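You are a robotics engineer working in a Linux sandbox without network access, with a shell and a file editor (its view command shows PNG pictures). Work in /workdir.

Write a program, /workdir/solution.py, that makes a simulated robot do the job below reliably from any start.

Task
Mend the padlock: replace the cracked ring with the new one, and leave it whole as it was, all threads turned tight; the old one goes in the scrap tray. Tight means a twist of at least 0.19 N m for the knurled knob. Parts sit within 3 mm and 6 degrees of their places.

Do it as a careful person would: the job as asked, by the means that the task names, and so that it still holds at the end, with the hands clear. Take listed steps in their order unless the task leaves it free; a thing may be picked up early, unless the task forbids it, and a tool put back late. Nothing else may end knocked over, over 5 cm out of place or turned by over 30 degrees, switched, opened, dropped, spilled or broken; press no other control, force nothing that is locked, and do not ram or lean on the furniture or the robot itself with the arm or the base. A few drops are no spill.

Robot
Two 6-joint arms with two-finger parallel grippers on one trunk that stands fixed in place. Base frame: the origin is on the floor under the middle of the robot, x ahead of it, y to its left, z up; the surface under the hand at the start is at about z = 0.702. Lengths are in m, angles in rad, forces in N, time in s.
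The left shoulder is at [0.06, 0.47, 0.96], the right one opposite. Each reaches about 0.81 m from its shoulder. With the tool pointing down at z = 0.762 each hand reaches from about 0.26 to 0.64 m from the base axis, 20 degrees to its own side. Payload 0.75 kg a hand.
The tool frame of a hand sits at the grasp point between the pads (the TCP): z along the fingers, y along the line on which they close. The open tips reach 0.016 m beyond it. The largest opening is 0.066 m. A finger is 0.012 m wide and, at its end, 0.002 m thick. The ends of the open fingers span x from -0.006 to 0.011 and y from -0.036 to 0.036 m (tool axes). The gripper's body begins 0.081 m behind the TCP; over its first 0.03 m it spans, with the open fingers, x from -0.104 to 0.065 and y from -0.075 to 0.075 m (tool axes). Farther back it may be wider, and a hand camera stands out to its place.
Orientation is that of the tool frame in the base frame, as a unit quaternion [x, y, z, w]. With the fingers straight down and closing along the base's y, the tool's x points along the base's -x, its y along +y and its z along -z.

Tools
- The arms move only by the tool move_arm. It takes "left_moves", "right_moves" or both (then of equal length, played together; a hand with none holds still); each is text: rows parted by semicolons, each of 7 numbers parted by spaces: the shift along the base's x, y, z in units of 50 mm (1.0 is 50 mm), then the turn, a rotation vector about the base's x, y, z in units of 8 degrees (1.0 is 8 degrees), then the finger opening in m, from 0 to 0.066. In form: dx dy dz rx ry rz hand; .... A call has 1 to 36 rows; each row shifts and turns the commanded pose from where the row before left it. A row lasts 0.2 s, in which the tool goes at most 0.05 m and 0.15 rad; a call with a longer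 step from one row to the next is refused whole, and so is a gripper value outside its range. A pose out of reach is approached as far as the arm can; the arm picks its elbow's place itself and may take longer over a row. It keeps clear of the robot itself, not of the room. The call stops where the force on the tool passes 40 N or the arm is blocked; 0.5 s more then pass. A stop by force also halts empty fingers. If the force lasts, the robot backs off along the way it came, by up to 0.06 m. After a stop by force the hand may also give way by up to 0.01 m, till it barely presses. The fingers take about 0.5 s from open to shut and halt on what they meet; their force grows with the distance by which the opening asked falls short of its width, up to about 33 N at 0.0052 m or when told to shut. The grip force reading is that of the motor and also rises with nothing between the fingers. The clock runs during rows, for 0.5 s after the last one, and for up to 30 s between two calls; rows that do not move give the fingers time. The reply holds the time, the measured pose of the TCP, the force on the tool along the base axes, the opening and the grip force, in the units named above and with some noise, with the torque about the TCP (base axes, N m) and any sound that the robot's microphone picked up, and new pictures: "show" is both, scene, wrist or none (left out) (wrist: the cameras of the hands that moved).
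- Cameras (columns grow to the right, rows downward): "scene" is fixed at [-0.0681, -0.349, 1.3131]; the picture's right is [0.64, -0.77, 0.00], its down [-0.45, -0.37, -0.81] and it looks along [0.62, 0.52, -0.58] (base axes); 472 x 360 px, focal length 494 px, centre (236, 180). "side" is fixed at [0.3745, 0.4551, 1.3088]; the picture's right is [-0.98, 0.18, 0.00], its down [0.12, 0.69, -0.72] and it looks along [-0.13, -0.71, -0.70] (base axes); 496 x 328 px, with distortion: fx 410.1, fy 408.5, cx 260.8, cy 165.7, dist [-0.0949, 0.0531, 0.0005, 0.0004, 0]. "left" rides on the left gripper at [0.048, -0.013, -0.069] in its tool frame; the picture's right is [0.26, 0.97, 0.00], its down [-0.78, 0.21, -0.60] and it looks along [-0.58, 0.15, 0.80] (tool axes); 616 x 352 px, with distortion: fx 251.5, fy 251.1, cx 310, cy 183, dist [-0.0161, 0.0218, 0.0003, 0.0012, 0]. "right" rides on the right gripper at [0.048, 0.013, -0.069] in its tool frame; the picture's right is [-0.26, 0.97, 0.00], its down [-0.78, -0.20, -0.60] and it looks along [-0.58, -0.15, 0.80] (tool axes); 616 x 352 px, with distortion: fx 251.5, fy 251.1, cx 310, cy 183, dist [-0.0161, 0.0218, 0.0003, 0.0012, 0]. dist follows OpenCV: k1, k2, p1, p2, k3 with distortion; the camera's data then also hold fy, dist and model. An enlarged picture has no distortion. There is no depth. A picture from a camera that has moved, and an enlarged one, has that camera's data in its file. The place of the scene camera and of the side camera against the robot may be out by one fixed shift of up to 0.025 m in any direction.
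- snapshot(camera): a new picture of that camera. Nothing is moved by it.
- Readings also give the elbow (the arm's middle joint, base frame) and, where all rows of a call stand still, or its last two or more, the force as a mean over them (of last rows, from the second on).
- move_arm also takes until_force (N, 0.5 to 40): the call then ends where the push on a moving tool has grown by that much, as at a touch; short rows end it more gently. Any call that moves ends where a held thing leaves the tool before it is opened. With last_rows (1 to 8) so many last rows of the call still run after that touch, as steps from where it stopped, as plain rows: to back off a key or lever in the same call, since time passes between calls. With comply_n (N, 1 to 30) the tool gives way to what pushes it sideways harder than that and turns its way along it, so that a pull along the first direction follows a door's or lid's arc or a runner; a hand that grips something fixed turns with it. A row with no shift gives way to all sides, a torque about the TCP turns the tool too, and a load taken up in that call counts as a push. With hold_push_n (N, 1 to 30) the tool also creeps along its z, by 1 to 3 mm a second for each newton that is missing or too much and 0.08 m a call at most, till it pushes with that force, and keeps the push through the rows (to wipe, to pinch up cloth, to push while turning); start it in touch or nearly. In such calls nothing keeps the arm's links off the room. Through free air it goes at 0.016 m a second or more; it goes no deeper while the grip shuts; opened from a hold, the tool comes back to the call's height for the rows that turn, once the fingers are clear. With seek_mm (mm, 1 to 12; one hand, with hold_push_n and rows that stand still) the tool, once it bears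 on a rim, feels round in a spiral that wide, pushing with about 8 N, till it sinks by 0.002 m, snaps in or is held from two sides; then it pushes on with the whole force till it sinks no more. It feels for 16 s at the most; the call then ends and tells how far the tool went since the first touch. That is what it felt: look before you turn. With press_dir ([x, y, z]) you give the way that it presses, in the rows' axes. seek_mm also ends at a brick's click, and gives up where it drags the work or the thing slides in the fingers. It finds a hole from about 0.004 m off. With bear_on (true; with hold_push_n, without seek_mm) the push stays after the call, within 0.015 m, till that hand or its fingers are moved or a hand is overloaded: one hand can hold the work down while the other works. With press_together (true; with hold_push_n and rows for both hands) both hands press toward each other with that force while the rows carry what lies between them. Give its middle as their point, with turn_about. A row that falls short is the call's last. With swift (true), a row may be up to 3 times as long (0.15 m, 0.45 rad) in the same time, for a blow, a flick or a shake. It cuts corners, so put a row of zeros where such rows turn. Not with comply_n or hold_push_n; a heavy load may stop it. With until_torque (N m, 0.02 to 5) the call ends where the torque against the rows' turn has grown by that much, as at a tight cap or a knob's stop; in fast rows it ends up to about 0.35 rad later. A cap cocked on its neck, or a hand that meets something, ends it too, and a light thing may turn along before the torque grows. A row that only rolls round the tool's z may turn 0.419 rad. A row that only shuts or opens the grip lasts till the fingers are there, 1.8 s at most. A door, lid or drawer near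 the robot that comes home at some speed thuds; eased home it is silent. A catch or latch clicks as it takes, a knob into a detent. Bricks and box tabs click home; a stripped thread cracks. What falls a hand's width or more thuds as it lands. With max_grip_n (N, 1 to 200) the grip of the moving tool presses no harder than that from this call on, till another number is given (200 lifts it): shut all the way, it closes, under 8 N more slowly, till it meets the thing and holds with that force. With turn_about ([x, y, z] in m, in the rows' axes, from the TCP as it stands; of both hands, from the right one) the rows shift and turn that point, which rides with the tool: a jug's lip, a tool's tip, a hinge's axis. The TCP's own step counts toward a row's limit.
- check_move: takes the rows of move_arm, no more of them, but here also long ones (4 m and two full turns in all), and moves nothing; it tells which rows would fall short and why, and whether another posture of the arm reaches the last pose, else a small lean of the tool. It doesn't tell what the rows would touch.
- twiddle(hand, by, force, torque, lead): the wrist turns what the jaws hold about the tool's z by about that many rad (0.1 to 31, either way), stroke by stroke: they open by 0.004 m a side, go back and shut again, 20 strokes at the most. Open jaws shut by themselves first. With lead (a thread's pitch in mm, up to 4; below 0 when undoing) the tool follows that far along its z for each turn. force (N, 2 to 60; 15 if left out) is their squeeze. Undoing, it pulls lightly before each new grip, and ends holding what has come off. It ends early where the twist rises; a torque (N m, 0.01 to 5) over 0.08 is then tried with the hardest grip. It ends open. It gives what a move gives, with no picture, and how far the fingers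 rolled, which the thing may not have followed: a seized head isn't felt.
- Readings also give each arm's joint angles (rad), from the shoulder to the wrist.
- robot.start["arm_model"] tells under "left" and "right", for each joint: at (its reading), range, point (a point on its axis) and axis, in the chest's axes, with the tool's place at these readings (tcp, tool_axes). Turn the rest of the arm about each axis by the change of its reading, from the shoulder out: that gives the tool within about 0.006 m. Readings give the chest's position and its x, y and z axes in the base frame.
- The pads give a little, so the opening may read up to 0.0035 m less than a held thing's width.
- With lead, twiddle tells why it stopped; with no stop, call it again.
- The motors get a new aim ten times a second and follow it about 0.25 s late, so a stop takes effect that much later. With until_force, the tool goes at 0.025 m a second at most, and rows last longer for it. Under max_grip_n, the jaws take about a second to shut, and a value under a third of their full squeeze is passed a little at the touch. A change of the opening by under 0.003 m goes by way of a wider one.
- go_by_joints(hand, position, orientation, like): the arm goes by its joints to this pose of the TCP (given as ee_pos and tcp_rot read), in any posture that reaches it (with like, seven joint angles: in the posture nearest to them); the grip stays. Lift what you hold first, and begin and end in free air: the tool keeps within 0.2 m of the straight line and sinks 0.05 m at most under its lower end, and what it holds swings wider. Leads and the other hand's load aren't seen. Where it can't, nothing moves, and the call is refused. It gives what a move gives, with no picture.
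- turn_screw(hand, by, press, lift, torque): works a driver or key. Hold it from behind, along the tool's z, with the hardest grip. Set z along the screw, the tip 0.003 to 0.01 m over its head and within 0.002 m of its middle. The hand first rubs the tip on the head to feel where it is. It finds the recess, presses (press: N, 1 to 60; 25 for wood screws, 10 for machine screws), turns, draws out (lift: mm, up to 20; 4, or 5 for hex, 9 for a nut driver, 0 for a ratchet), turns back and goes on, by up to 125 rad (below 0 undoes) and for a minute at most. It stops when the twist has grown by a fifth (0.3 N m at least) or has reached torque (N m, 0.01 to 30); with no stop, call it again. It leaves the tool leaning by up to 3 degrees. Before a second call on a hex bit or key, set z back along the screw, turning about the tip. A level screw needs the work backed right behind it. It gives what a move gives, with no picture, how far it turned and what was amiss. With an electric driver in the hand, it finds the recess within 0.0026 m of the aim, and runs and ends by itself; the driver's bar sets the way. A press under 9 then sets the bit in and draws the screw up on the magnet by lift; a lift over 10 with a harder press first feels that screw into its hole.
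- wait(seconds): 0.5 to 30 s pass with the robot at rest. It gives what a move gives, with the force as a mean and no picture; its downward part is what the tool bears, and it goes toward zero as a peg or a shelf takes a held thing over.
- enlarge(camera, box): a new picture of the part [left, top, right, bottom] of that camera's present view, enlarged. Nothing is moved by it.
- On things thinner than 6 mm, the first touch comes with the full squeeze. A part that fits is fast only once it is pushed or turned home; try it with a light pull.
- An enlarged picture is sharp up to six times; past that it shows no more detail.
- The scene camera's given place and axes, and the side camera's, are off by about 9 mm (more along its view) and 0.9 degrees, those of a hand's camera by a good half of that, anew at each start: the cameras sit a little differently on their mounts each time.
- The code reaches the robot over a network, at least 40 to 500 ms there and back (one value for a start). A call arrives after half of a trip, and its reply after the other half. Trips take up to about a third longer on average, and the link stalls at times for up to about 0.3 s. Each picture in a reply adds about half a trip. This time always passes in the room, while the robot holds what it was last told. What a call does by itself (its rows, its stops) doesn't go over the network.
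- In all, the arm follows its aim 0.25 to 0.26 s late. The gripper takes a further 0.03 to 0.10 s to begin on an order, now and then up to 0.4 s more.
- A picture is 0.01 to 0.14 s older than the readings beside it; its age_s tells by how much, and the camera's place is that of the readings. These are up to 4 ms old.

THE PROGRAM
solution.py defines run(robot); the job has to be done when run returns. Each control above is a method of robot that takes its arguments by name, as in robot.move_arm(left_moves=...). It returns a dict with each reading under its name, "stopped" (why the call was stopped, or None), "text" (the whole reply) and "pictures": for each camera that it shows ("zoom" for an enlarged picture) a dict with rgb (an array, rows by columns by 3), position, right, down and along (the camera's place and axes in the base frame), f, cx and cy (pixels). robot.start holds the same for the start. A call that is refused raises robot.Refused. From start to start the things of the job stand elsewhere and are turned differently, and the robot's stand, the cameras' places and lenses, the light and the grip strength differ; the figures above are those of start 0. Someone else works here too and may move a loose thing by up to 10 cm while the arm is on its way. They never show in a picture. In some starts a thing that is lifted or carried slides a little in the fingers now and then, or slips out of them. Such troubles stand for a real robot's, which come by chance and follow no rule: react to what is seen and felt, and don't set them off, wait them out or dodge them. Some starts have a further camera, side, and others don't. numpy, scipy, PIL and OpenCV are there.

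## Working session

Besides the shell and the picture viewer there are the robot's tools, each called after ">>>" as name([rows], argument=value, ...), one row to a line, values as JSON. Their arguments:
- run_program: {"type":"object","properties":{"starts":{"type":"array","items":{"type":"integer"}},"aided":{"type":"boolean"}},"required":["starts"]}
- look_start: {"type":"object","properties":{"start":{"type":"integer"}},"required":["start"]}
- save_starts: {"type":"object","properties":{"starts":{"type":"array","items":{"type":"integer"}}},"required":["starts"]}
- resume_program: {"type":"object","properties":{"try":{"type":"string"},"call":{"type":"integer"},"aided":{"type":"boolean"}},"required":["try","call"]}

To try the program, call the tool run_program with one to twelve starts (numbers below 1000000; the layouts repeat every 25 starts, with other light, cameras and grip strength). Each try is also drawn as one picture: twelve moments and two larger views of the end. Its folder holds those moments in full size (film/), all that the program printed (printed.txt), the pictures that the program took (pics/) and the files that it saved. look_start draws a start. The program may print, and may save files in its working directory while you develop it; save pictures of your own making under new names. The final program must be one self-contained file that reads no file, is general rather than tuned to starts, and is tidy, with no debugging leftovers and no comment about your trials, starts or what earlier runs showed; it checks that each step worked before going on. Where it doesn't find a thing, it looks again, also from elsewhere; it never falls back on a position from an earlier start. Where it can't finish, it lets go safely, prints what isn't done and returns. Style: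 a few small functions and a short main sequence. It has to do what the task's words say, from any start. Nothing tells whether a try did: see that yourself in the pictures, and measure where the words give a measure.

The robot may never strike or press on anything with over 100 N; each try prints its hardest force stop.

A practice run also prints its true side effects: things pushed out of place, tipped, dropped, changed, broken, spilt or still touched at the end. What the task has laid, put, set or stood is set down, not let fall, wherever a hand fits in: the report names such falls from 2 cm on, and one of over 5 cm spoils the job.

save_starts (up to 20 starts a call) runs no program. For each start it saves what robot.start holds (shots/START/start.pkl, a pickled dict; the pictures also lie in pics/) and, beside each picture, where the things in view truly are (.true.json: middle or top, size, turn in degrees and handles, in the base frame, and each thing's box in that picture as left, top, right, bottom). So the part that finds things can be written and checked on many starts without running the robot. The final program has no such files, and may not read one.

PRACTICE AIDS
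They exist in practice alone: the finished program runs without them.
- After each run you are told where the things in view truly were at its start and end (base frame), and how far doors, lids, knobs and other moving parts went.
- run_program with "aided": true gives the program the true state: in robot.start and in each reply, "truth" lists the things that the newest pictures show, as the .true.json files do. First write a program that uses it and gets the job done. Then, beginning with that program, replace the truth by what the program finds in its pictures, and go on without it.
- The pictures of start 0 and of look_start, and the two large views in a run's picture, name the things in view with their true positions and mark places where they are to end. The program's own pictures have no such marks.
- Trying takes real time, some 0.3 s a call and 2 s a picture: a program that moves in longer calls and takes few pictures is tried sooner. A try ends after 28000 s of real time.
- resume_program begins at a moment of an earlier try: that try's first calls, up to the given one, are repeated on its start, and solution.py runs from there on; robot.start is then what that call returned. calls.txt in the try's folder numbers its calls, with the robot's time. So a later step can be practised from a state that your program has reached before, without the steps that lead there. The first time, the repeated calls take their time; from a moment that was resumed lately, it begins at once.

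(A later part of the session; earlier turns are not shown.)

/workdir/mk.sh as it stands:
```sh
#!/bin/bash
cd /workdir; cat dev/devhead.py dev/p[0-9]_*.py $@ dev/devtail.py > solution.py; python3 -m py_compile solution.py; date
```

```bash
cd /workdir && ./mk.sh && wc -l dev/p*.py dev/devhead.py dev/devtail.py && cat dev/devhead.py dev/p1_shapes.py dev/devtail.py
```

```text
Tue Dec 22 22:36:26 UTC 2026
  143 dev/p1_shapes.py
  178 dev/p2_vision.py
  240 dev/p3_arm.py
  186 dev/p4_bench.py
  316 dev/p5_job.py
   16 dev/devhead.py
    6 dev/devtail.py
 1085 total
import pickle, traceback
_LOG=[]
class Rec:
    def __init__(s,robot):
        s.robot=robot; s.start=robot.start; s.Refused=robot.Refused; _LOG.append(('start',{},robot.start))
    def __getattr__(s,n):
        f=getattr(s.robot,n)
        def g(**k):
            r=f(**k); _LOG.append((n,k,r)); return r
        return g
def NOTE(n,**k): _LOG.append(('note',k,{'text':n}))
def DEBUG(pic,pixels,good): _LOG.append(('dots',dict(pixels=pixels.astype('f'),good=good),{'text':''}))
def TRUTH(name):
    for n,k,r in _LOG[::-1]:
        for t in r.get('truth') or []:
            if t['name']==name: return t
"""Mend the letter padlock: knob off, end plate off, change the top ring, end plate on, knob on and tight.

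Unless said otherwise, poses are in the board's frame: the origin on its top under the spindle, x toward the pin."""
import functools

import cv2
import numpy as np
from numpy.linalg import inv, norm
from scipy.spatial import ConvexHull
from scipy.spatial.transform import Rotation

MM, DEG = 0.001, np.pi / 180
OPEN = 0.066


class Trouble(Exception):
    """A step did not work."""


# ---------------------------------------------------------------- poses and shapes

def pose(shift=(0, 0, 0), turn=(0, 0, 0)):
    """4x4 pose from a shift and a rotation vector."""
    T = np.eye(4)
    T[:3, :3], T[:3, 3] = cv2.Rodrigues(np.array(turn, float))[0], shift
    return T


def carry(T, points):
    return np.asarray(points) @ T[:3, :3].T + T[:3, 3]


def gap(a, b):
    """Shift and rotation vector that lead from pose a to pose b."""
    return np.r_[b[:3, 3] - a[:3, 3], Rotation.from_matrix(b[:3, :3] @ a[:3, :3].T).as_rotvec()]


def moved(T, step):
    """Pose T shifted, and turned about its own origin, by a step as gap gives it."""
    out = pose(turn=step[3:]) @ T
    out[:3, 3] = T[:3, 3] + step[:3]
    return out


def raised(T, height):
    return pose([0, 0, height]) @ T


def spun(angle):
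    return pose(turn=[0, 0, angle])


def pitched(angle):
    return pose(turn=[0, angle, 0])


def lean(T):
    return np.arccos(np.clip(T[..., 2, 2], -1, 1))


def spread(*sigmas):
    return np.diag(np.square(sigmas))


def ramp(value, low, high):
    return np.clip((value - low) / (high - low), 0, 1)


def loop(x0, x1, half, radius, z):
    """Outline of a rectangle with rounded corners at height z; sizes in mm."""
    corners = [(x1 - radius, half - radius), (x0 + radius, half - radius),
               (x0 + radius, radius - half), (x1 - radius, radius - half)]
    return np.array([[x + radius * np.cos(a), y + radius * np.sin(a), z] for k, (x, y) in enumerate(corners)
                     for a in np.linspace(k, k + 1, 11) * np.pi / 2]) * MM


def circle(radius, z, x=0):
    return loop(x - radius, x + radius, radius, radius, z)


TINTS = {
    'wood': lambda r, g, b: np.maximum(ramp(r - b, 25, 45) * ramp(g - b - .3 * (r - b), 0, 8) * ramp(g / r, 1.1, 1.03)
                                       * ramp(b / r, .17, .3), ramp(np.minimum(r, g), 185, 205)),
    'brass': lambda r, g, b: ramp(r, 35, 60) * ramp(g / r, .4, .5) * ramp(g / r, 1.05, .95) * ramp(b / r, .36, .24),
    'blue': lambda r, g, b: ramp(b / g, 1.15, 1.4) * ramp(b / r, 1.05, 1.4),
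    'green': lambda r, g, b: ramp(g / r, 1.1, 1.4) * ramp(g / b, 1.1, 1.35),
    'red': lambda r, g, b: ramp(r / g, 1.2, 1.45) * ramp(g - b - .3 * (r - b), 4, -4),
    'dark': lambda r, g, b: ramp(r, 110, 60),
    'any': lambda r, g, b: 0 * r + .5,
}


class Shape:
    """A convex body. Rims are further edges, each with +1 on a face that looks up or -1 on one that looks down.

    Its outline is looked for only above the given z; on a body with two faces, above means toward the camera."""

    def __init__(self, tint, layers, rims=(), above=-1.0):
        self.tint, self.points, self.rims, self.above = tint, np.vstack(layers), rims, above
        self.planes = np.unique(ConvexHull(self.points).equations.round(6), axis=0)
        self.size = np.ptp(self.points, axis=0)

    def beyond(self, T, points):
        """How far each point lies outside each face of the body at pose T."""
        return carry(inv(T), points) @ self.planes[:, :3].T + self.planes[:, 3]


def distance(points, bodies):
    """Distance of each point from the nearest of the bodies, each a shape with its pose."""
    return np.min([shape.beyond(T, points).max(axis=-1) for shape, T, *_ in bodies], axis=0)


def box(xs, ys, zs):
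    return Shape('any', [[[x * MM, y * MM, z * MM] for x in xs for y in ys for z in zs]])


BOARD = Shape('wood', [loop(-85, 85, 170, 0, z) for z in (-10, 0)])
BOARD_TOP = Shape('wood', [BOARD.points], [(loop(-18.5, 56.6, 18.5, 0, 9.5), 1)], above=-0.1 * MM)
POCKET = box((-36, 73), (-36, 36), (0, 9.5))
GROUND = [(shape, np.eye(4)) for shape in (POCKET, BOARD, box((-900, 900), (-900, 900), (-200, -10)))]
TRAY = Shape('red', [loop(-42.5, 42.5, 37.5, 5, z) for z in (-11, 11)])
TRAY_WALLS = [box((39.5 * s, 42.5 * s), (-37.5, 37.5), (-11, 11)) for s in (1, -1)] + [
    box((-42.5, 42.5), (34.5 * s, 37.5 * s), (-11, 11)) for s in (1, -1)] + [box((-42.5, 42.5), (-37.5, 37.5), (-11, -7))]
STUD_TOP = 79 * MM
FRAME = [Shape('brass', [loop(-17.8, 55.8, 17.8, 11.4, z) for z in (9.5, 12)], above=11 * MM),
         Shape('any', [circle(17.7, 12), circle(17.7, 46.8), circle(16.5, 48)], above=13 * MM),
         Shape('any', [circle(6, z, 44) for z in (12, 61)], above=13 * MM),
         Shape('any', [circle(2.9, z, 44) for z in (61, 69)], above=62 * MM),
         Shape('any', [circle(6, z) for z in (48, 61)], above=49 * MM),
         Shape('any', [circle(3.8, 61), circle(3.8, 77.7), circle(2.7, 79)], above=62 * MM)]
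RING = Shape('blue', [circle(r, z * s) for r, z in ((17.7, 4.8), (16.5, 6)) for s in (1, -1)],
             [(circle(r, 4.8 * s)[::way], s) for r, way in ((7.2, 1), (17.7, -1)) for s in (1, -1)], 4 * MM)
PLATE = Shape('brass', [loop(-36.8, 36.8, 17.8, 11.4, z) for z in (-4, 4)],
              [(circle(4.4, 4 * s, x), s) for x in (25, -19) for s in (1, -1)])
KNOB = Shape('any', [circle(8.5, -11), circle(13, -3), circle(13, 8), circle(10.8, 11)],
             [(circle(10.8, 11)[::-1], 1), (circle(8.5, -11)[::-1], -1)], -4 * MM)
FINGERS = [Shape('dark', [np.array([[9, -.08, 16], [9, 1.6, 16], [-1.05, -.08, 16], [-1.05, 1.6, 16], [18.75, 4.5, -34],
                                    [18.75, 23.75, -34], [-17.8, 4.5, -34], [-30, 24, -34]]) * [MM, s * MM, MM]],
                 above=-6 * MM) for s in (1, -1)]
KNUCKLES = [Shape('dark', [[[x * MM, s * y * MM, z * MM] for y in (3, 26) for x, z in
                            ((19, -32), (28, -38), (31, -47), (27, -80), (-36, -80), (-36, -40))]]) for s in (1, -1)]



_run=run
def run(robot):
    try: _run(Rec(robot))
    except Exception: traceback.print_exc()
    finally: pickle.dump(_LOG,open('log.pkl','wb'))
```

```bash
cd /workdir && cat dev/p2_vision.py
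```

```text
# ---------------------------------------------------------------- pictures

class Picture:
    """An undistorted picture with its camera's pose and the bodies (shape, pose, margin) that stand in its view."""

    def __init__(self, data):
        rgb, self.f, self.bodies = data['rgb'], data['f'], []
        self.centre, self.size = np.array([data['cx'], data['cy']]) - 0.5, np.array(rgb.shape[1::-1])
        if 'dist' in data:
            lens = np.array([[self.f, 0, self.centre[0]], [0, self.f, self.centre[1]], [0, 0, 1]])
            rgb = cv2.undistort(rgb, lens, np.array(data['dist']))
        self.rgb = cv2.GaussianBlur(rgb.astype(np.float32), (0, 0), 0.6)
        axes = np.array([data['right'], data['down'], data['along']]).T
        self.pose = pose(data['position'], Rotation.from_matrix(axes).as_rotvec())

    def project(self, points):
        seen = carry(inv(self.pose), points)
        return seen[..., :2] / np.maximum(seen[..., 2:], 2 * MM) * self.f + self.centre

    def colours(self, pixels):
        pixels = np.clip(pixels, 0, self.size - 1).astype(np.float32)
        return cv2.remap(self.rgb, pixels, None, cv2.INTER_LINEAR)

    def sees(self, points, more=()):
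        """Whether the points are in the picture with no body before them."""
        seen = (abs(self.project(points) - self.size / 2) < self.size / 2 - 3).all(axis=-1)
        for shape, T, margin in [*self.bodies, *more]:
            eye = shape.beyond(T, self.pose[:3, 3])
            closing = eye - shape.beyond(T, points[seen]) + 1e-12
            crossing = (eye - margin) / closing
            enters = np.where(closing > 0, crossing, 0).max(axis=-1, initial=0)
            seen[seen] = enters > np.where(closing < 0, crossing, 1).min(axis=-1, initial=1)
        return seen


def tinted(name, colours):
    return TINTS[name](*np.moveaxis(colours + 4, -1, 0))


def trace(pic, T, path, side=1):
    """Points every few pixels round a closed path on a thing at pose T, with their normals in the picture."""
    path = np.vstack([path, path[0]])
    steps = np.diff(pic.project(carry(T, path)), axis=0)
    run = np.r_[0, np.cumsum(np.minimum(norm(steps, axis=1), 900) + 1e-9)]
    at = np.arange(0.5, run[-1], min(4, run[-1] / 24 + 0.1))
    normals = steps[np.searchsorted(run, at) - 1] @ [[0, -side], [side, 0]]
    return np.array([np.interp(at, run, c) for c in path.T]).T, normals / (norm(normals, axis=1)[:, None] + 1e-12)


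def outline(pic, T, shape):
    """Points on the silhouette and the facing rims of a shape at pose T, with normals that lead out of it."""
    order = cv2.convexHull(pic.project(carry(T, shape.points)).astype(np.float32), returnPoints=False)[:, 0]
    eye = (inv(T) @ pic.pose)[:3, 3]
    pieces = [trace(pic, T, shape.points[order])]
    pieces += [trace(pic, T, rim, up) for rim, up in shape.rims if (eye[2] - rim[0, 2]) * up > 0]
    points, normals = (np.vstack(column) for column in zip(*pieces))
    face = round(eye[2] / norm(eye)) if len(shape.rims) > 1 else 1
    keep = (points[:, 2] * face > shape.above) | (face == 0)
    return carry(T, points[keep]), normals[keep]


def edges(pic, tint, pixels, normals, reach):
    """Offsets along the normals of the best edge within reach (pixels), and whether there is one."""
    along = np.arange(-reach - 2, reach + 2.1, 0.5)
    lines = pixels[:, None] + along[:, None] * normals[:, None]
    across = (normals @ [[0, 1], [-1, 0]])[:, None]
    colour = sum(pic.colours(lines + k * across) for k in (-1, 0, 1)) / 3
    slope, inside = norm(colour[:, 5:-3] - colour[:, 3:-5], axis=2), tinted(tint, colour)
    peak = (slope >= np.roll(slope, 1, 1)) & (slope >= np.roll(slope, -1, 1)) & (slope > 6)
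    peak[:, [0, -1]] = False
    near = np.exp(-(along[4:-4] / reach) ** 2)
    score = peak * np.sqrt(slope) * near * (0.1 + inside[:, :-8]) * (1.4 - inside[:, 8:])
    row, best = np.arange(len(score)), np.maximum(score.argmax(axis=1), 1)
    a, b, c = (slope[row, best + k] for k in (-1, 0, 1))
    return along[4 + best] + np.clip(0.25 * (a - c) / (a - 2 * b + c - 1e-6), -.5, .5), score.max(axis=1) > 0


def sightings(pic, pieces, reach):
    """Visible outline points of shapes at their poses, with normals, the offsets of their edges and which have one."""
    rows = [np.zeros((0, 7))]
    for shape, T in pieces:
        points, normals = outline(pic, T, shape)
        keep = pic.sees(points, [(other, at, 0.3 * MM) for other, at in pieces if other is not shape])
        if keep.any():
            found = edges(pic, shape.tint, pic.project(points[keep]), normals[keep], reach)
            rows.append(np.column_stack([points[keep], normals[keep], *found]))
    rows = np.vstack(rows)
    return rows[:, :3], rows[:, 3:5], rows[:, 5], rows[:, 6] > 0


def fit(pic, pieces, T, doubt, reach, step=np.zeros(6)):
    """Fit a thing (shapes with their poses on it) to the picture's edges. T and the covariance doubt are the guess.

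    Gives the step from T in the thing's own frame, the covariance that is left and the share of its outline found."""
    left, share, grain = doubt, 0.0, max(1, pic.f / 400)
    for reach in grain * np.geomspace(reach, 2.5, 2 + int(2 * np.log(reach / 2.5))):
        now = T @ pose(step[:3], step[3:])
        points, normals, offset, found = sightings(pic, [(shape, now @ at) for shape, at in pieces], reach)
        if len(points) < 12:
            return step, doubt, 0.0
        pixels = pic.project(points)
        nudges = [T @ pose(s[:3], s[3:]) @ inv(now) for s in step + 1e-5 * np.eye(6)]
        slopes = np.array([((pic.project(carry(n, points)) - pixels) * normals).sum(1) for n in nudges]).T / 1e-5
        wanted = offset + slopes @ step
        for width in reach * np.array([1, .6, .4, .3, .3]):
            weight = found / (1 + ((wanted - slopes @ step) / width) ** 2) ** 2 / (0.8 + reach / 8) ** 2
            left = inv(inv(doubt) + slopes.T @ (slopes * weight[:, None]))
            step = left @ slopes.T @ (weight * wanted)
        good = found & (abs(wanted - slopes @ step) < 1.2 * grain)
        share = good.sum() / (len(good) + 5)
    DEBUG(pic, pixels, good)  #dev
    return step, left, share


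def square(half, cell):
    """Points of a level grid round the origin."""
    count = int(half / cell)
    return np.mgrid[-count:count + 1, -count:count + 1, :1][..., 0].transpose(1, 2, 0) * cell


def match(pics, shape, centre, half, turns):
    """Level pose within half of the centre at which the shape's tint stands out best, and a score of up to 1."""
    def mean(area):
        sums = [cv2.filter2D(layer, -1, area / area.sum())[near] for layer in (votes, views)]
        return sums[0] / (sums[1] + 0.5)

    cell, rim, radius = shape.size[0] / 60 + MM, shape.size[1] / 6, norm(shape.size[:2]) / 2
    grid, around = square(half + radius + rim, cell) + centre, square(radius + rim, cell)
    near, top = abs(grid - centre).max(axis=-1) < half, grid + [0, 0, shape.points[:, 2].max()]
    votes, views = 0.0, 0.0
    for pic in pics:
        colours, seen = pic.colours(pic.project(top)), pic.sees(top)
        load = tinted('red', colours) + 3 * tinted('brass', colours) if shape is BOARD else 0
        votes, views = votes + (2 * tinted(shape.tint, colours) + load - 1) * seen, views + seen
    best = []
    for turn in turns:
        out = shape.beyond(raised(spun(turn), MM), around).max(axis=-1)
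        score = (mean(out < 0) - mean((out >= 0) & (out < rim))) / 2
        best.append((score.max(), pose(grid[near][score.argmax()], [0, 0, turn])))
    return max(best, key=lambda found: found[0])


def read_letters(pic, T):
    """The pose T of a ring, turned so that the letters A to H run upright from its x axis; None if they can't be read."""
    def strokes(band):
        return cv2.GaussianBlur(band, (0, 0), 1) - cv2.blur(np.tile(band, 3), (21, 1))[:, 360:720]

    def likeness(flip, turn):
        wanted = np.roll(np.rot90(letters, 2 * flip), turn, 1) * seen
        return (shown * wanted).sum() / (norm(shown) * norm(wanted) + 1e-6)

    angle, z = np.meshgrid(np.arange(360) * DEG, np.linspace(4.1, -4.1, 28) * MM)
    outward = np.dstack([np.cos(angle), np.sin(angle), 0 * z])
    points = carry(T, outward * RING.size[0] / 2 + z[..., None] * [0, 0, 1])
    rays = pic.pose[:3, 3] - points
    seen = pic.sees(points) & ((outward @ T[:3, :3].T * rays).sum(axis=2) > 0.15 * norm(rays, axis=2))
    letters = np.zeros(z.shape, np.float32)
    for k, letter in enumerate('ABCDEFGH'):
        cv2.putText(letters, letter, (45 * k + 11, 24), cv2.FONT_HERSHEY_SIMPLEX, 1, 1, 4)
    letters, shown = strokes(letters), strokes(pic.colours(pic.project(points))[..., 1]) * seen
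    score, flip, turn = max((likeness(flip, turn), flip, turn) for flip in (0, 1) for turn in range(360))
    NOTE('letters', score=float(score), flip=flip, turn=turn, seen=seen.mean())  #dev
    return T @ spun(turn * DEG) @ pose(turn=[flip * np.pi, 0, 0]) if score > 0.6 and seen.mean() > 0.2 else None


def locate(pic, shape, tries):
    """Share of the outline found and pose of the best fit; each try is a pose, the axes of its doubt, and the doubt."""
    fits = []
    for x, y in (0, 0), (1, 0), (-1, 0), (.5, 1), (-.5, 1), (.5, -1), (-.5, -1):
        for T, axes, doubt in tries:
            about = pose(T[:3, 3] - axes[:3, 3]) @ axes
            step, _, share = fit(pic, [(shape, inv(about) @ T)], about, doubt, 10, np.r_[x, y, 0, 0, 0, 0] * 6 * MM)
            fits.append((share, about @ pose(step[:3], step[3:]) @ inv(about) @ T))
            if share > 0.8:
                return fits[-1]
    return max(fits, key=lambda found: found[0])
```

```bash
cd /workdir && cat dev/p3_arm.py
```

```text
# ---------------------------------------------------------------- the arm

DOWN = pose(turn=[0, np.pi, 0])
JOINTS = [0, 1, 3, 4, 5, 6]
FRICTION = np.array([5, 13, 10, 3, 3, 6]) * 0.001       # how far each joint trails its aim, rad
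REACH = 0.6057                                          # shoulder to wrist
FIRST_DOUBT = spread(*[.008] * 3, *[.05] * 3, .02, .02, .01, .003, .003, .1, *[.006] * 3, *[.01] * 3)
HAND = 0.2                                              # wrist to TCP


def hand(tips, yaw=0.0, tilt=0.0):
    """Pose of a tool that points down with its fingertips at a place and its camera looking along yaw."""
    return pose(tips, [0, 0, yaw]) @ pose(turn=[0, -tilt, 0]) @ DOWN @ pose([-3 * MM, 0, -16 * MM])


def fingers(opening, shapes=FINGERS + KNUCKLES):
    return [(shape, pose([0, opening / 2 * (-1) ** k, 0])) for k, shape in enumerate(shapes)]


class Arm:
    """One arm. From its own pictures it learns 18 errors: of its joints, of the board's pose, of its camera's mount."""

    def __init__(self, robot, name):
        self.robot, self.name = robot, name
        model, chest = robot.start['arm_model'][name], np.array(robot.start['chest position'])
        self.zero, self.limits = np.array(model['at'])[JOINTS], np.array(model['range'])[JOINTS].T
        self.pivots = np.array(model['point'])[JOINTS] + chest
        self.axes = np.array([np.array(model['axis'][j]) / norm(model['axis'][j]) for j in JOINTS])
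        self.home = pose(model['tcp'] + chest, Rotation.from_matrix(np.transpose(model['tool_axes'])).as_rotvec())
        self.lens = Picture(robot.start['pictures'][name])
        self.take(robot.start)
        self.rough_board, self.rough_mount = np.eye(4), inv(self.forward(self.read)[0]) @ self.lens.pose
        self.aim, self.grip, self.sag = None, OPEN, np.array([0, -.02, -.012, 0, 0, 0])
        self.errors, self.doubt, self.looked = np.zeros(18), FIRST_DOUBT, self.read

    @property
    def q(self):
        return self.read + self.errors[:6]

    @property
    def board(self):
        """The board's pose in the base frame."""
        return self.rough_board @ pose(self.errors[6:9], self.errors[9:12])

    @property
    def mount(self):
        return self.rough_mount @ pose(self.errors[12:15], self.errors[15:])

    @property
    def tool(self):
        return self.tool_at(self.q)

    @property
    def shoulder(self):
        return carry(inv(self.board), self.pivots[1])

    def tool_at(self, q):
        return inv(self.board) @ self.forward(q)[0]

    def forward(self, q):
        """Tool pose in the base frame at joint angles q, and the Jacobian there."""
        T, axes, pivots = np.eye(4), [], []
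        for axis, pivot, angle in zip(self.axes, self.pivots, q - self.zero):
            axes.append(T[:3, :3] @ axis)
            pivots.append(carry(T, pivot))
            turn = pose(turn=axis * angle)
            turn[:3, 3] = pivot - turn[:3, :3] @ pivot
            T = T @ turn
        T = T @ self.home
        return T, np.hstack([np.cross(axes, T[:3, 3] - pivots), axes]).T

    def stretch(self, tools):
        """Line from the shoulder to the wrist at each tool pose, and how far it goes beyond the arm's reach."""
        wrist = tools[..., :3, 3] - HAND * tools[..., :3, 2] - self.shoulder
        least_bend = np.maximum(0.175 - wrist[..., 2] / REACH, 0.065)
        return wrist, norm(wrist, axis=-1) - REACH * np.cos(least_bend)

    def inverse(self, T):
        """Joint angles that put the tool at T, leaning it a little at the end of the reach; or None."""
        for _ in range(3):
            wrist, over = self.stretch(T)
            T = moved(T, np.r_[0, 0, 0, np.cross(T[:3, 2], wrist) / REACH * np.clip(over, 0, 5 * MM) / HAND])
        q = np.array([self.zero[0], .5, 1.3, 0, 1.3, 0])
        for _ in range(30):
            now, jacobian = self.forward(q)
            miss = gap(now, self.board @ T)
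            if abs(miss).max() < 2e-5:
                return q if (q == np.clip(q, *self.limits * .99)).all() else None
            step = np.linalg.solve(jacobian.T @ jacobian + 1e-6 * np.eye(6), jacobian.T @ miss)
            q = q + step * min(1, 0.5 / abs(step[:5]).max())
            q[2], q[5] = max(q[2], 0.25), (q[5] + np.pi) % (2 * np.pi) - np.pi
        return None

    def effort(self, tools):
        """How awkward each of the tool poses is; infinite where it is out of reach."""
        (wrist, over), tilt = self.stretch(tools), np.pi - lean(tools)
        roll = np.arctan2((tools[..., :3, 1] * wrist).sum(axis=-1), -(tools[..., :3, 0] * wrist).sum(axis=-1))
        return np.where((over < 0) & (tilt < 50 * DEG) & (abs(roll) < 2.75),
                        tilt + 0.01 * roll ** 2 + 0.15 * ramp(over, -0.02, 0), np.inf)

    def take(self, reply):
        """Take in the readings of a reply; the tool's place refines the joint angles, which come rounded."""
        self.reply, self.opening = reply, reply[self.name + '_opening']
        q = np.array(reply[self.name + '_joint angles'])[JOINTS]
        T, jacobian = self.forward(q)
        miss = reply[self.name + '_ee_pos'] - T[:3, 3]
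        self.read = q + jacobian[:3].T @ np.linalg.solve(jacobian[:3] @ jacobian[:3].T + 0.005 * np.eye(3), miss)

    def jump(self, T):
        """Go to T through free air by an absolute command, after which the joints' aim is known."""
        self.aim = self.inverse(T) - self.errors[:6] + self.sag
        T = self.forward(self.aim)[0]
        self.take(self.robot.go_by_joints(hand=self.name, position=T[:3, 3].tolist(),
                                          orientation=Rotation.from_matrix(T[:3, :3]).as_quat().tolist(),
                                          like=np.insert(self.aim, 2, 0).tolist()))

    def send(self, aims, **options):
        """Command a series of joint aims, one row each."""
        for first in range(0, len(aims), 36):
            chunk = [self.aim] + list(aims[first:first + 36])
            poses = [self.forward(q)[0] for q in chunk]
            rows = [np.r_[gap(a, b) / ([.05] * 3 + [8 * DEG] * 3), self.grip] for a, b in zip(poses, poses[1:])]
            text = '; '.join(' '.join('%.5f' % v for v in row) for row in rows)
            self.take(self.robot.move_arm(**{self.name + '_moves': text}, **options))
            self.aim = chunk[-1]
            if self.reply['stopped']:
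                self.aim = self.read + self.sag
                raise Trouble(self.reply['stopped'])

    def follow(self, path, free=True):
        """Go along a series of joint angles, leading each joint by its sag and friction. Free moves teach the sag."""
        before, strain, aims = self.q, self.aim - self.read - self.sag, []
        for q, step in zip(path, np.diff([before, *path], axis=0)):
            slides = abs(step) * len(path) > 0.002
            strain = np.where(slides, np.sign(step) * FRICTION, np.clip(strain, -FRICTION, FRICTION) * 0.8)
            aims.append(q - self.errors[:6] + self.sag + strain)
        self.send(aims)
        if free:
            lag = self.aim - self.read - self.sag
            slid = slides & (abs(self.q - before) > 0.003)
            self.sag = self.sag + [.3, .6, .6, .1, .1, .2] * (lag - np.where(slid, strain, np.clip(lag, -FRICTION, FRICTION)))
        NOTE('follow', miss=gap(self.tool, self.tool_at(path[-1])), err=path[-1] - self.q, sag=self.sag)  #dev

    def glide(self, T, speed=0.05, free=True):
        """Take the tool straight to T."""
        start = self.tool
        way = gap(start, T)
        count = int(max(norm(way[:3]) / (0.2 * speed), norm(way[3:]) / 0.1)) + 2
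        path = [self.inverse(moved(start, way * (k + 1) / count)) for k in range(count)]
        if any(q is None for q in path):
            raise Trouble('a pose is out of reach')
        self.follow(path, free)

    def trim(self, T):
        """Take out a small sideways miss with the wrist, whose joints stick least."""
        miss = gap(self.board @ self.tool, self.board @ T)
        step = np.linalg.solve(self.forward(self.q)[1][[0, 1, 5], 3:], miss[[0, 1, 5]]).clip(-.04, .04)
        aim = self.read[3:] + self.sag[3:] + step + np.sign(step) * FRICTION[3:]
        aim = np.where((aim - self.aim[3:]) * np.sign(step) < abs(step) / 2, self.aim[3:] + step / 2, aim)
        aim = np.r_[self.aim[:3], np.where(abs(step) > [.0015, .0015, .015], aim, self.aim[3:])]
        self.send([(self.aim + aim) / 2, aim])

    def settle(self, T, within=1.2 * MM):
        """Take the tool straight to T and go on correcting till it is that near, seen from above."""
        for _ in range(8):
            miss = gap(self.tool, T)
            NOTE('settle', miss=miss)  #dev
            if abs(miss[2]) > 1.3 * MM or norm(miss * [1, 1, 0, .06, .06, .06]) > 5 * MM:
                self.glide(T)
            elif norm(miss * [1, 1, 0, 0, 0, .02]) > within:
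                self.trim(T)
            else:
                return
        if norm(gap(self.tool, T)[:3]) > 4 * MM:
            raise Trouble('something is in the way of the hand')

    def lower(self, T):
        """Feel down to T in short steps, stopping at what is in the way; gives the height that is left."""
        for height in np.arange(-1.5 * MM, self.tool[2, 3] - T[2, 3] - MM, 4.5 * MM)[::-1]:
            self.glide(raised(T, height), free=False)
            if self.tool[2, 3] - T[2, 3] > height + 3.5 * MM:
                break
        NOTE('lowered', miss=gap(self.tool, T))  #dev
        return self.tool[2, 3] - T[2, 3]

    def roll(self, turn, **options):
        """Open or shut the fingers as grip says, then roll the wrist."""
        self.send(np.linspace(self.aim, self.aim + [0, 0, 0, 0, 0, turn], int(abs(turn) / 0.41) + 2), **options)

        self.grip = opening
        self.send([self.aim])

    def picture(self, at=None, zoom=1.0):
        """A picture from the hand, enlarged round the point at."""
        size = self.lens.size
        self.lens.pose = self.tool @ self.mount
        middle = size / 2 if at is None else self.lens.project(at)
        corner = np.clip(middle - size / zoom / 2, 0, size - size / zoom)
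        box = [int(v) for v in np.r_[corner, corner + size / zoom]]
        pic = Picture(self.robot.enlarge(camera=self.name, box=box)['pictures']['zoom'])
        pic.read, pic.opening = self.read, self.opening
        return self.posed(pic)

    def posed(self, pic, bodies=()):
        """The picture with its camera's pose and the fingers in its view as they are now believed to have been."""
        tool = self.tool_at(pic.read + self.errors[:6])
        margin = MM + 1.5 * np.sqrt(self.doubt[12, 12])
        pic.pose, pic.bodies = tool @ self.mount, [(s, tool @ at, margin) for s, at in fingers(pic.opening)] + list(bodies)
        return pic

    def learn(self, pic, pieces, eye, reach, scatter=0.0):
        """Correct the errors by a thing's edges, tried from scattered guesses; eye() is the camera's pose against it."""
        errors, effect = self.errors, []
        pic.pose = eye()
        for self.errors in errors + 1e-5 * np.eye(18):
            effect.append(gap(np.eye(4), pic.pose @ inv(eye())) / 1e-5)
        self.errors, effect = errors, np.transpose(effect)
        doubt = effect @ self.doubt @ effect.T + spread(*[0.1 * MM] * 3, *[0.001] * 3)
        shifts = {0, -scatter, scatter}
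        fits = [fit(pic, pieces, np.eye(4), doubt, reach, np.r_[x, y, 0, 0, 0, 0]) for x in shifts for y in shifts]
        step, left, share = max(fits, key=lambda found: found[2])
        NOTE('learn', step=step, share=share)  #dev
        if share > 0.7:
            gain = self.doubt @ effect.T @ inv(doubt)
            self.errors, self.doubt = errors + gain @ step, self.doubt - gain @ (doubt - left) @ gain.T
        return share > 0.7

    def sight_board(self, pic, bodies, reach=8, scatter=0.0):
        travel = min(abs(pic.read - self.looked).max(), 1)
        self.doubt = self.doubt + spread(.002, .003, .003, .004, .004, .004, *[0] * 12) * (0.1 + travel)
        self.looked = pic.read
        return self.learn(self.posed(pic, bodies), [(BOARD if reach > 10 else BOARD_TOP, np.eye(4))],
                          lambda: self.tool_at(pic.read + self.errors[:6]) @ self.mount, reach, scatter)

    def sight_fingers(self, pic, reach=4, scatter=0.0):
        pic.bodies = []
        return self.learn(pic, fingers(pic.opening, FINGERS), lambda: self.mount, reach, scatter)
```

```bash
cd /workdir && cat dev/p4_bench.py
```

```text
# ---------------------------------------------------------------- the bench: what lies where

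HOVER = 0.038
ABOUT = np.arange(-180, 180, 15) * DEG
FLAT = spread(.005, .005, .0004, .005, .005, .1)
ASKEW = spread(.005, .005, .005, .2, .2, .2)
GRIPPED = spread(.003, .001, .003, .02, .1, .03)


class Thing:
    """A loose thing. Its seat is its pose on the padlock; held is its pose in the tool frame while it is gripped."""

    def __init__(self, name, shape, seat=(0, 0, 0), pinch=(0, 0, 0), turns=ABOUT):
        self.name, self.shape, self.held, self.lost = name, shape, None, False
        self.seat = self.pose = pose(np.array(seat) * MM)
        self.grasp = DOWN @ pose(np.array(pinch) * -MM)
        self.grasps = np.array([spun(turn) @ pitched(pitch) @ self.grasp @ pose([0, 0, -4 * MM * abs(np.sin(2 * pitch))])
                                for turn in turns for pitch in np.arange(-180, 180, 10) * DEG])


@functools.lru_cache(8)
def hand_points(opening):
    """Points all over the fingers, the camera and the gripper's body, in the tool frame."""
    points = [carry(at, np.linspace(shape.points[:, None], shape.points, 7).reshape(-1, 3)) for shape, at in fingers(opening)]
    body, camera = np.mgrid[-104:66:13, -75:76:15, -81:-80], np.mgrid[36:73:12, -36:37:12, -55:-54]
    return np.unique(np.vstack(points + [grid.reshape(3, -1).T * MM for grid in (body, camera)]).round(4), axis=0)


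class Bench:
    """What is known of the things on the table, kept up to date by looking from the working arm."""

    def __init__(self, robot):
        self.robot, self.arms, self.frame = robot, [Arm(robot, name) for name in ('left', 'right')], np.eye(4)
        self.arm = None
        self.knob, self.plate, self.old, self.new, self.tray = self.things = [
            Thing('knob', KNOB, (0, 0, 80), (0.8, 0, 9)), Thing('end plate', PLATE, (19, 0, 65), (3.5, 0, 14), (0, np.pi)),
            Thing('cracked ring', RING, (0, 0, 54), (3.5, 0, 13.5)), Thing('new ring', RING, (0, 0, 54), (3.5, 0, 13)),
            Thing('scrap tray', TRAY)]
        self.new.lost = self.tray.lost = True

    @property
    def load(self):
        return [thing for thing in self.things if thing.held is not None]

    def bodies(self, *without):
        """Shape, pose and margin of everything on the table but the given things."""
        for thing in self.load:
            thing.pose = self.arm.tool @ thing.held
        loose = [(shape, t.pose, MM * (4 if t is self.tray else 1)) for t in self.things if not t.lost and t not in without
                 for shape in (TRAY_WALLS if t is self.tray else [t.shape])]
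        return loose + [(shape, self.frame, 0.5 * MM) for shape in FRAME if FRAME not in without]

    def clearance(self, tool, points, *without):
        """Room between points on the tool and all but the given things; more is asked for far from the fingertips."""
        placed = carry(tool, points)
        low = placed[:, 2] < max(0.115, placed[:, 2].min() + MM)
        return (distance(placed[low], self.bodies(*without) + GROUND) - 7 * MM * ramp(points[low, 2], .01, -.04)).min()

    def fits(self, tool, thing, gape):
        """Whether the hand has room at a pose, opened that much wider than the thing, and the arm can take it there."""
        points = hand_points(thing.shape.size[1] + gape)
        return self.clearance(tool, points, thing) > 1.5 * MM and self.arm.inverse(tool) is not None

    def rest(self, thing, T):
        """The pose T, laid flat or on its side, whichever is nearer, and let down on what is under it."""
        axis, tilt = np.cross([0, 0, 1], T[:3, 2]), lean(T)
        T = moved(T, np.r_[0, 0, .02, axis / (norm(axis) + 1e-9) * (round(tilt / (90 * DEG)) * 90 * DEG - tilt)])
        bodies, sole = self.bodies(thing) + GROUND, thing.shape.points @ T[:3, :3].T * [0.8, 0.8, 1]
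        for _ in range(30):
            T = raised(T, -max(distance(T[:3, 3] + sole, bodies).min(), 0))
        return T

    def travel(self, T):
        """Go to T by the joints, rising as far as the things on the way need."""
        arm, goal = self.arm, self.arm.inverse(T)
        if goal is None:
            raise Trouble('a pose is out of reach')
        points = np.vstack([hand_points(max(arm.opening, arm.grip))] + [carry(t.held, t.shape.points) for t in self.load])
        way, up, lifts = np.linspace(arm.q, goal, 25), np.array([0, -.012, 0, 0, .012, 0]), np.zeros(25)
        for k, q in enumerate(way):
            while lifts[k] < 40 and self.clearance(arm.tool_at(q + lifts[k] * up), points, *self.load) < 8 * MM:
                lifts[k] += 1
        lifts = np.max([np.r_[lifts[1:], 0], lifts, np.r_[0, lifts[:-1]]], axis=0)
        lifts = np.minimum(np.maximum.accumulate(lifts), np.maximum.accumulate(lifts[::-1])[::-1])
        way = np.vstack([arm.q, way + lifts[:, None] * up, goal])
        steps = np.array([gap(arm.tool_at(a), arm.tool_at(b)) for a, b in zip(way, way[1:])])
        rows = np.r_[0, np.cumsum(np.maximum(norm(steps[:, :3], axis=1) / .022, norm(steps[:, 3:], axis=1) / .11) + 1e-6)]
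        at = np.r_[np.arange(rows[-1] - .75, 0, -1)[::-1], max(rows[-1] - .25, 0), rows[-1]]
        arm.follow(np.transpose([np.interp(at, rows, joint) for joint in way.T]))

    def face(self, point, away):
        """Turn the hand's camera on a point, the fingers open and that far away."""
        tools = np.array([pose(point, [0, 0, yaw]) @ pitched(-tilt) @ DOWN @ pose([0.3 * away - .02, 0, -away])
                          for yaw in ABOUT for tilt in np.arange(0, 50, 5) * DEG])
        effort, self.arm.grip = self.arm.effort(tools), 0 if self.load else OPEN
        for tool in tools[np.argsort(effort)[:np.isfinite(effort).sum()]]:
            sight = np.linspace(point, carry(tool, self.arm.mount[:3, 3]), 30)[8:]
            if self.clearance(tool, hand_points(OPEN)) > 0.01 and distance(sight, self.bodies(*self.things)).min() > .015:
                return self.travel(tool)
        raise Trouble('a place is out of sight')

    def look(self):
        """A whole picture from the hand, with the arm's errors and the pose of the padlock's frame corrected by it."""
        pic = self.arm.picture()
        if self.arm.sight_board(pic, self.bodies()):
            self.arm.posed(pic, self.bodies(FRAME))
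            step, _, share = fit(pic, [(s, np.eye(4)) for s in FRAME], self.frame, spread(.001, .001, *[1e-5] * 3, .02), 4)
            if share > 0.6:
                self.frame = self.frame @ pose(step[:3], step[3:])
            NOTE('frame', T=self.frame, share=share)  #dev
        return pic

    def inspect(self, thing, doubt=None):
        """Correct a thing's pose by a close look. It counts as lost if it is not about where it was believed to be."""
        eye = self.look().pose[:3, 3]
        zoom = np.clip(0.85 * norm(eye - thing.pose[:3, 3]) / thing.shape.size[0], 1, 2.5)
        pic = self.arm.posed(self.arm.picture(thing.pose[:3, 3], zoom), self.bodies(thing))
        if thing.held is not None:
            tries = [(thing.pose, self.arm.tool, GRIPPED)]
        elif doubt is None:
            tries = [(self.rest(thing, thing.pose), np.eye(4), FLAT), (thing.pose, np.eye(4), ASKEW)]
        else:
            tries = [(thing.pose, np.eye(4), doubt)]
        share, T = locate(pic, thing.shape, tries)
        NOTE('inspect', thing=thing.name, step=gap(thing.pose, T), share=share, T=T)  #dev
        thing.lost = share < 0.6
        if thing.lost:
            raise Trouble('the %s is not where it should be' % thing.name)
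        lettered = read_letters(pic, T) if thing is self.new else None
        thing.pose, thing.read = T if lettered is None else lettered, lettered is not None
        if thing.held is not None:
            thing.held = inv(self.arm.tool) @ thing.pose
            NOTE('held', step=gap(inv(thing.grasp), thing.held))  #dev

    def visit(self, thing):
        self.face(thing.pose[:3, 3], 0.05 + thing.shape.size[0])
        self.inspect(thing)

    def find(self, thing):
        """Look for a lost thing round where it was last seen."""
        if thing.lost and thing.held is None:
            centre, pics = thing.pose[:3, 3] * [1, 1, 0], []
            for shift in [0, 0, 0], [-.08, 0, 0], [.08, 0, 0], [0, .12, 0], [0, -.12, 0]:
                self.face(centre + shift, 0.2)
                pics.append(self.arm.posed(self.look(), self.bodies()))
                if self.pick_out(thing, pics):
                    return self.visit(thing)
            raise Trouble('the %s is not to be found' % thing.name)

    def pick_out(self, thing, pics):
        score, T = match(pics, thing.shape, [0, 0, thing.shape.size[2] / 2], .3, [0] if thing.shape is RING else ABOUT / 2)
        NOTE('match', thing=thing.name, score=score, T=T)  #dev
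        if score > 0.45:
            thing.pose, thing.lost = T, False
        return not thing.lost

    def park(self, arm):
        arm.jump(inv(arm.board) @ hand([.33, .42 * np.sign(arm.pivots[0][1]), 1.03]))

    def survey(self):
        pics = [Picture(data) for name, data in self.robot.start['pictures'].items() if name in ('scene', 'side')]
        for arm in self.arms:
            arm.lens.read, arm.lens.opening = arm.read, arm.opening
            pics.append(arm.posed(arm.lens))
        _, board = match(pics, BOARD, [.45, 0, .712], .35, np.arange(-90, 90, 6) * DEG)
        arm, other = sorted(self.arms, key=lambda arm: norm(arm.pivots[1] - board[:3, 3]))
        self.arm, arm.rough_board = arm, board
        self.park(other)
        side = np.sign(arm.shoulder[1])
        arm.jump(hand([-.1, .01 * side, .2], -15 * DEG * side))
        pics = [arm.picture()]
        arm.sight_fingers(pics[0], 16, 6 * MM)
        doubt = arm.doubt
        arm.sight_board(pics[0], [], 25, 25 * MM)
        for yaw in (70 * DEG * side, -100 * DEG * side):
            self.travel(hand([-.03, .02 * side - .04 * np.sin(yaw) * (yaw * side < 0), .15], yaw))
            pics.append(arm.picture())
        self.pick_out(self.tray, [arm.posed(pic, self.bodies()) for pic in pics])
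        for reach in (16, 8):
            arm.doubt = doubt
            seen = [arm.sight_board(pic, self.bodies(), reach) for pic in pics]
        for thing in self.tray, self.new:
            self.pick_out(thing, [arm.posed(pic, self.bodies(thing)) for pic in pics])
            self.find(thing)
```

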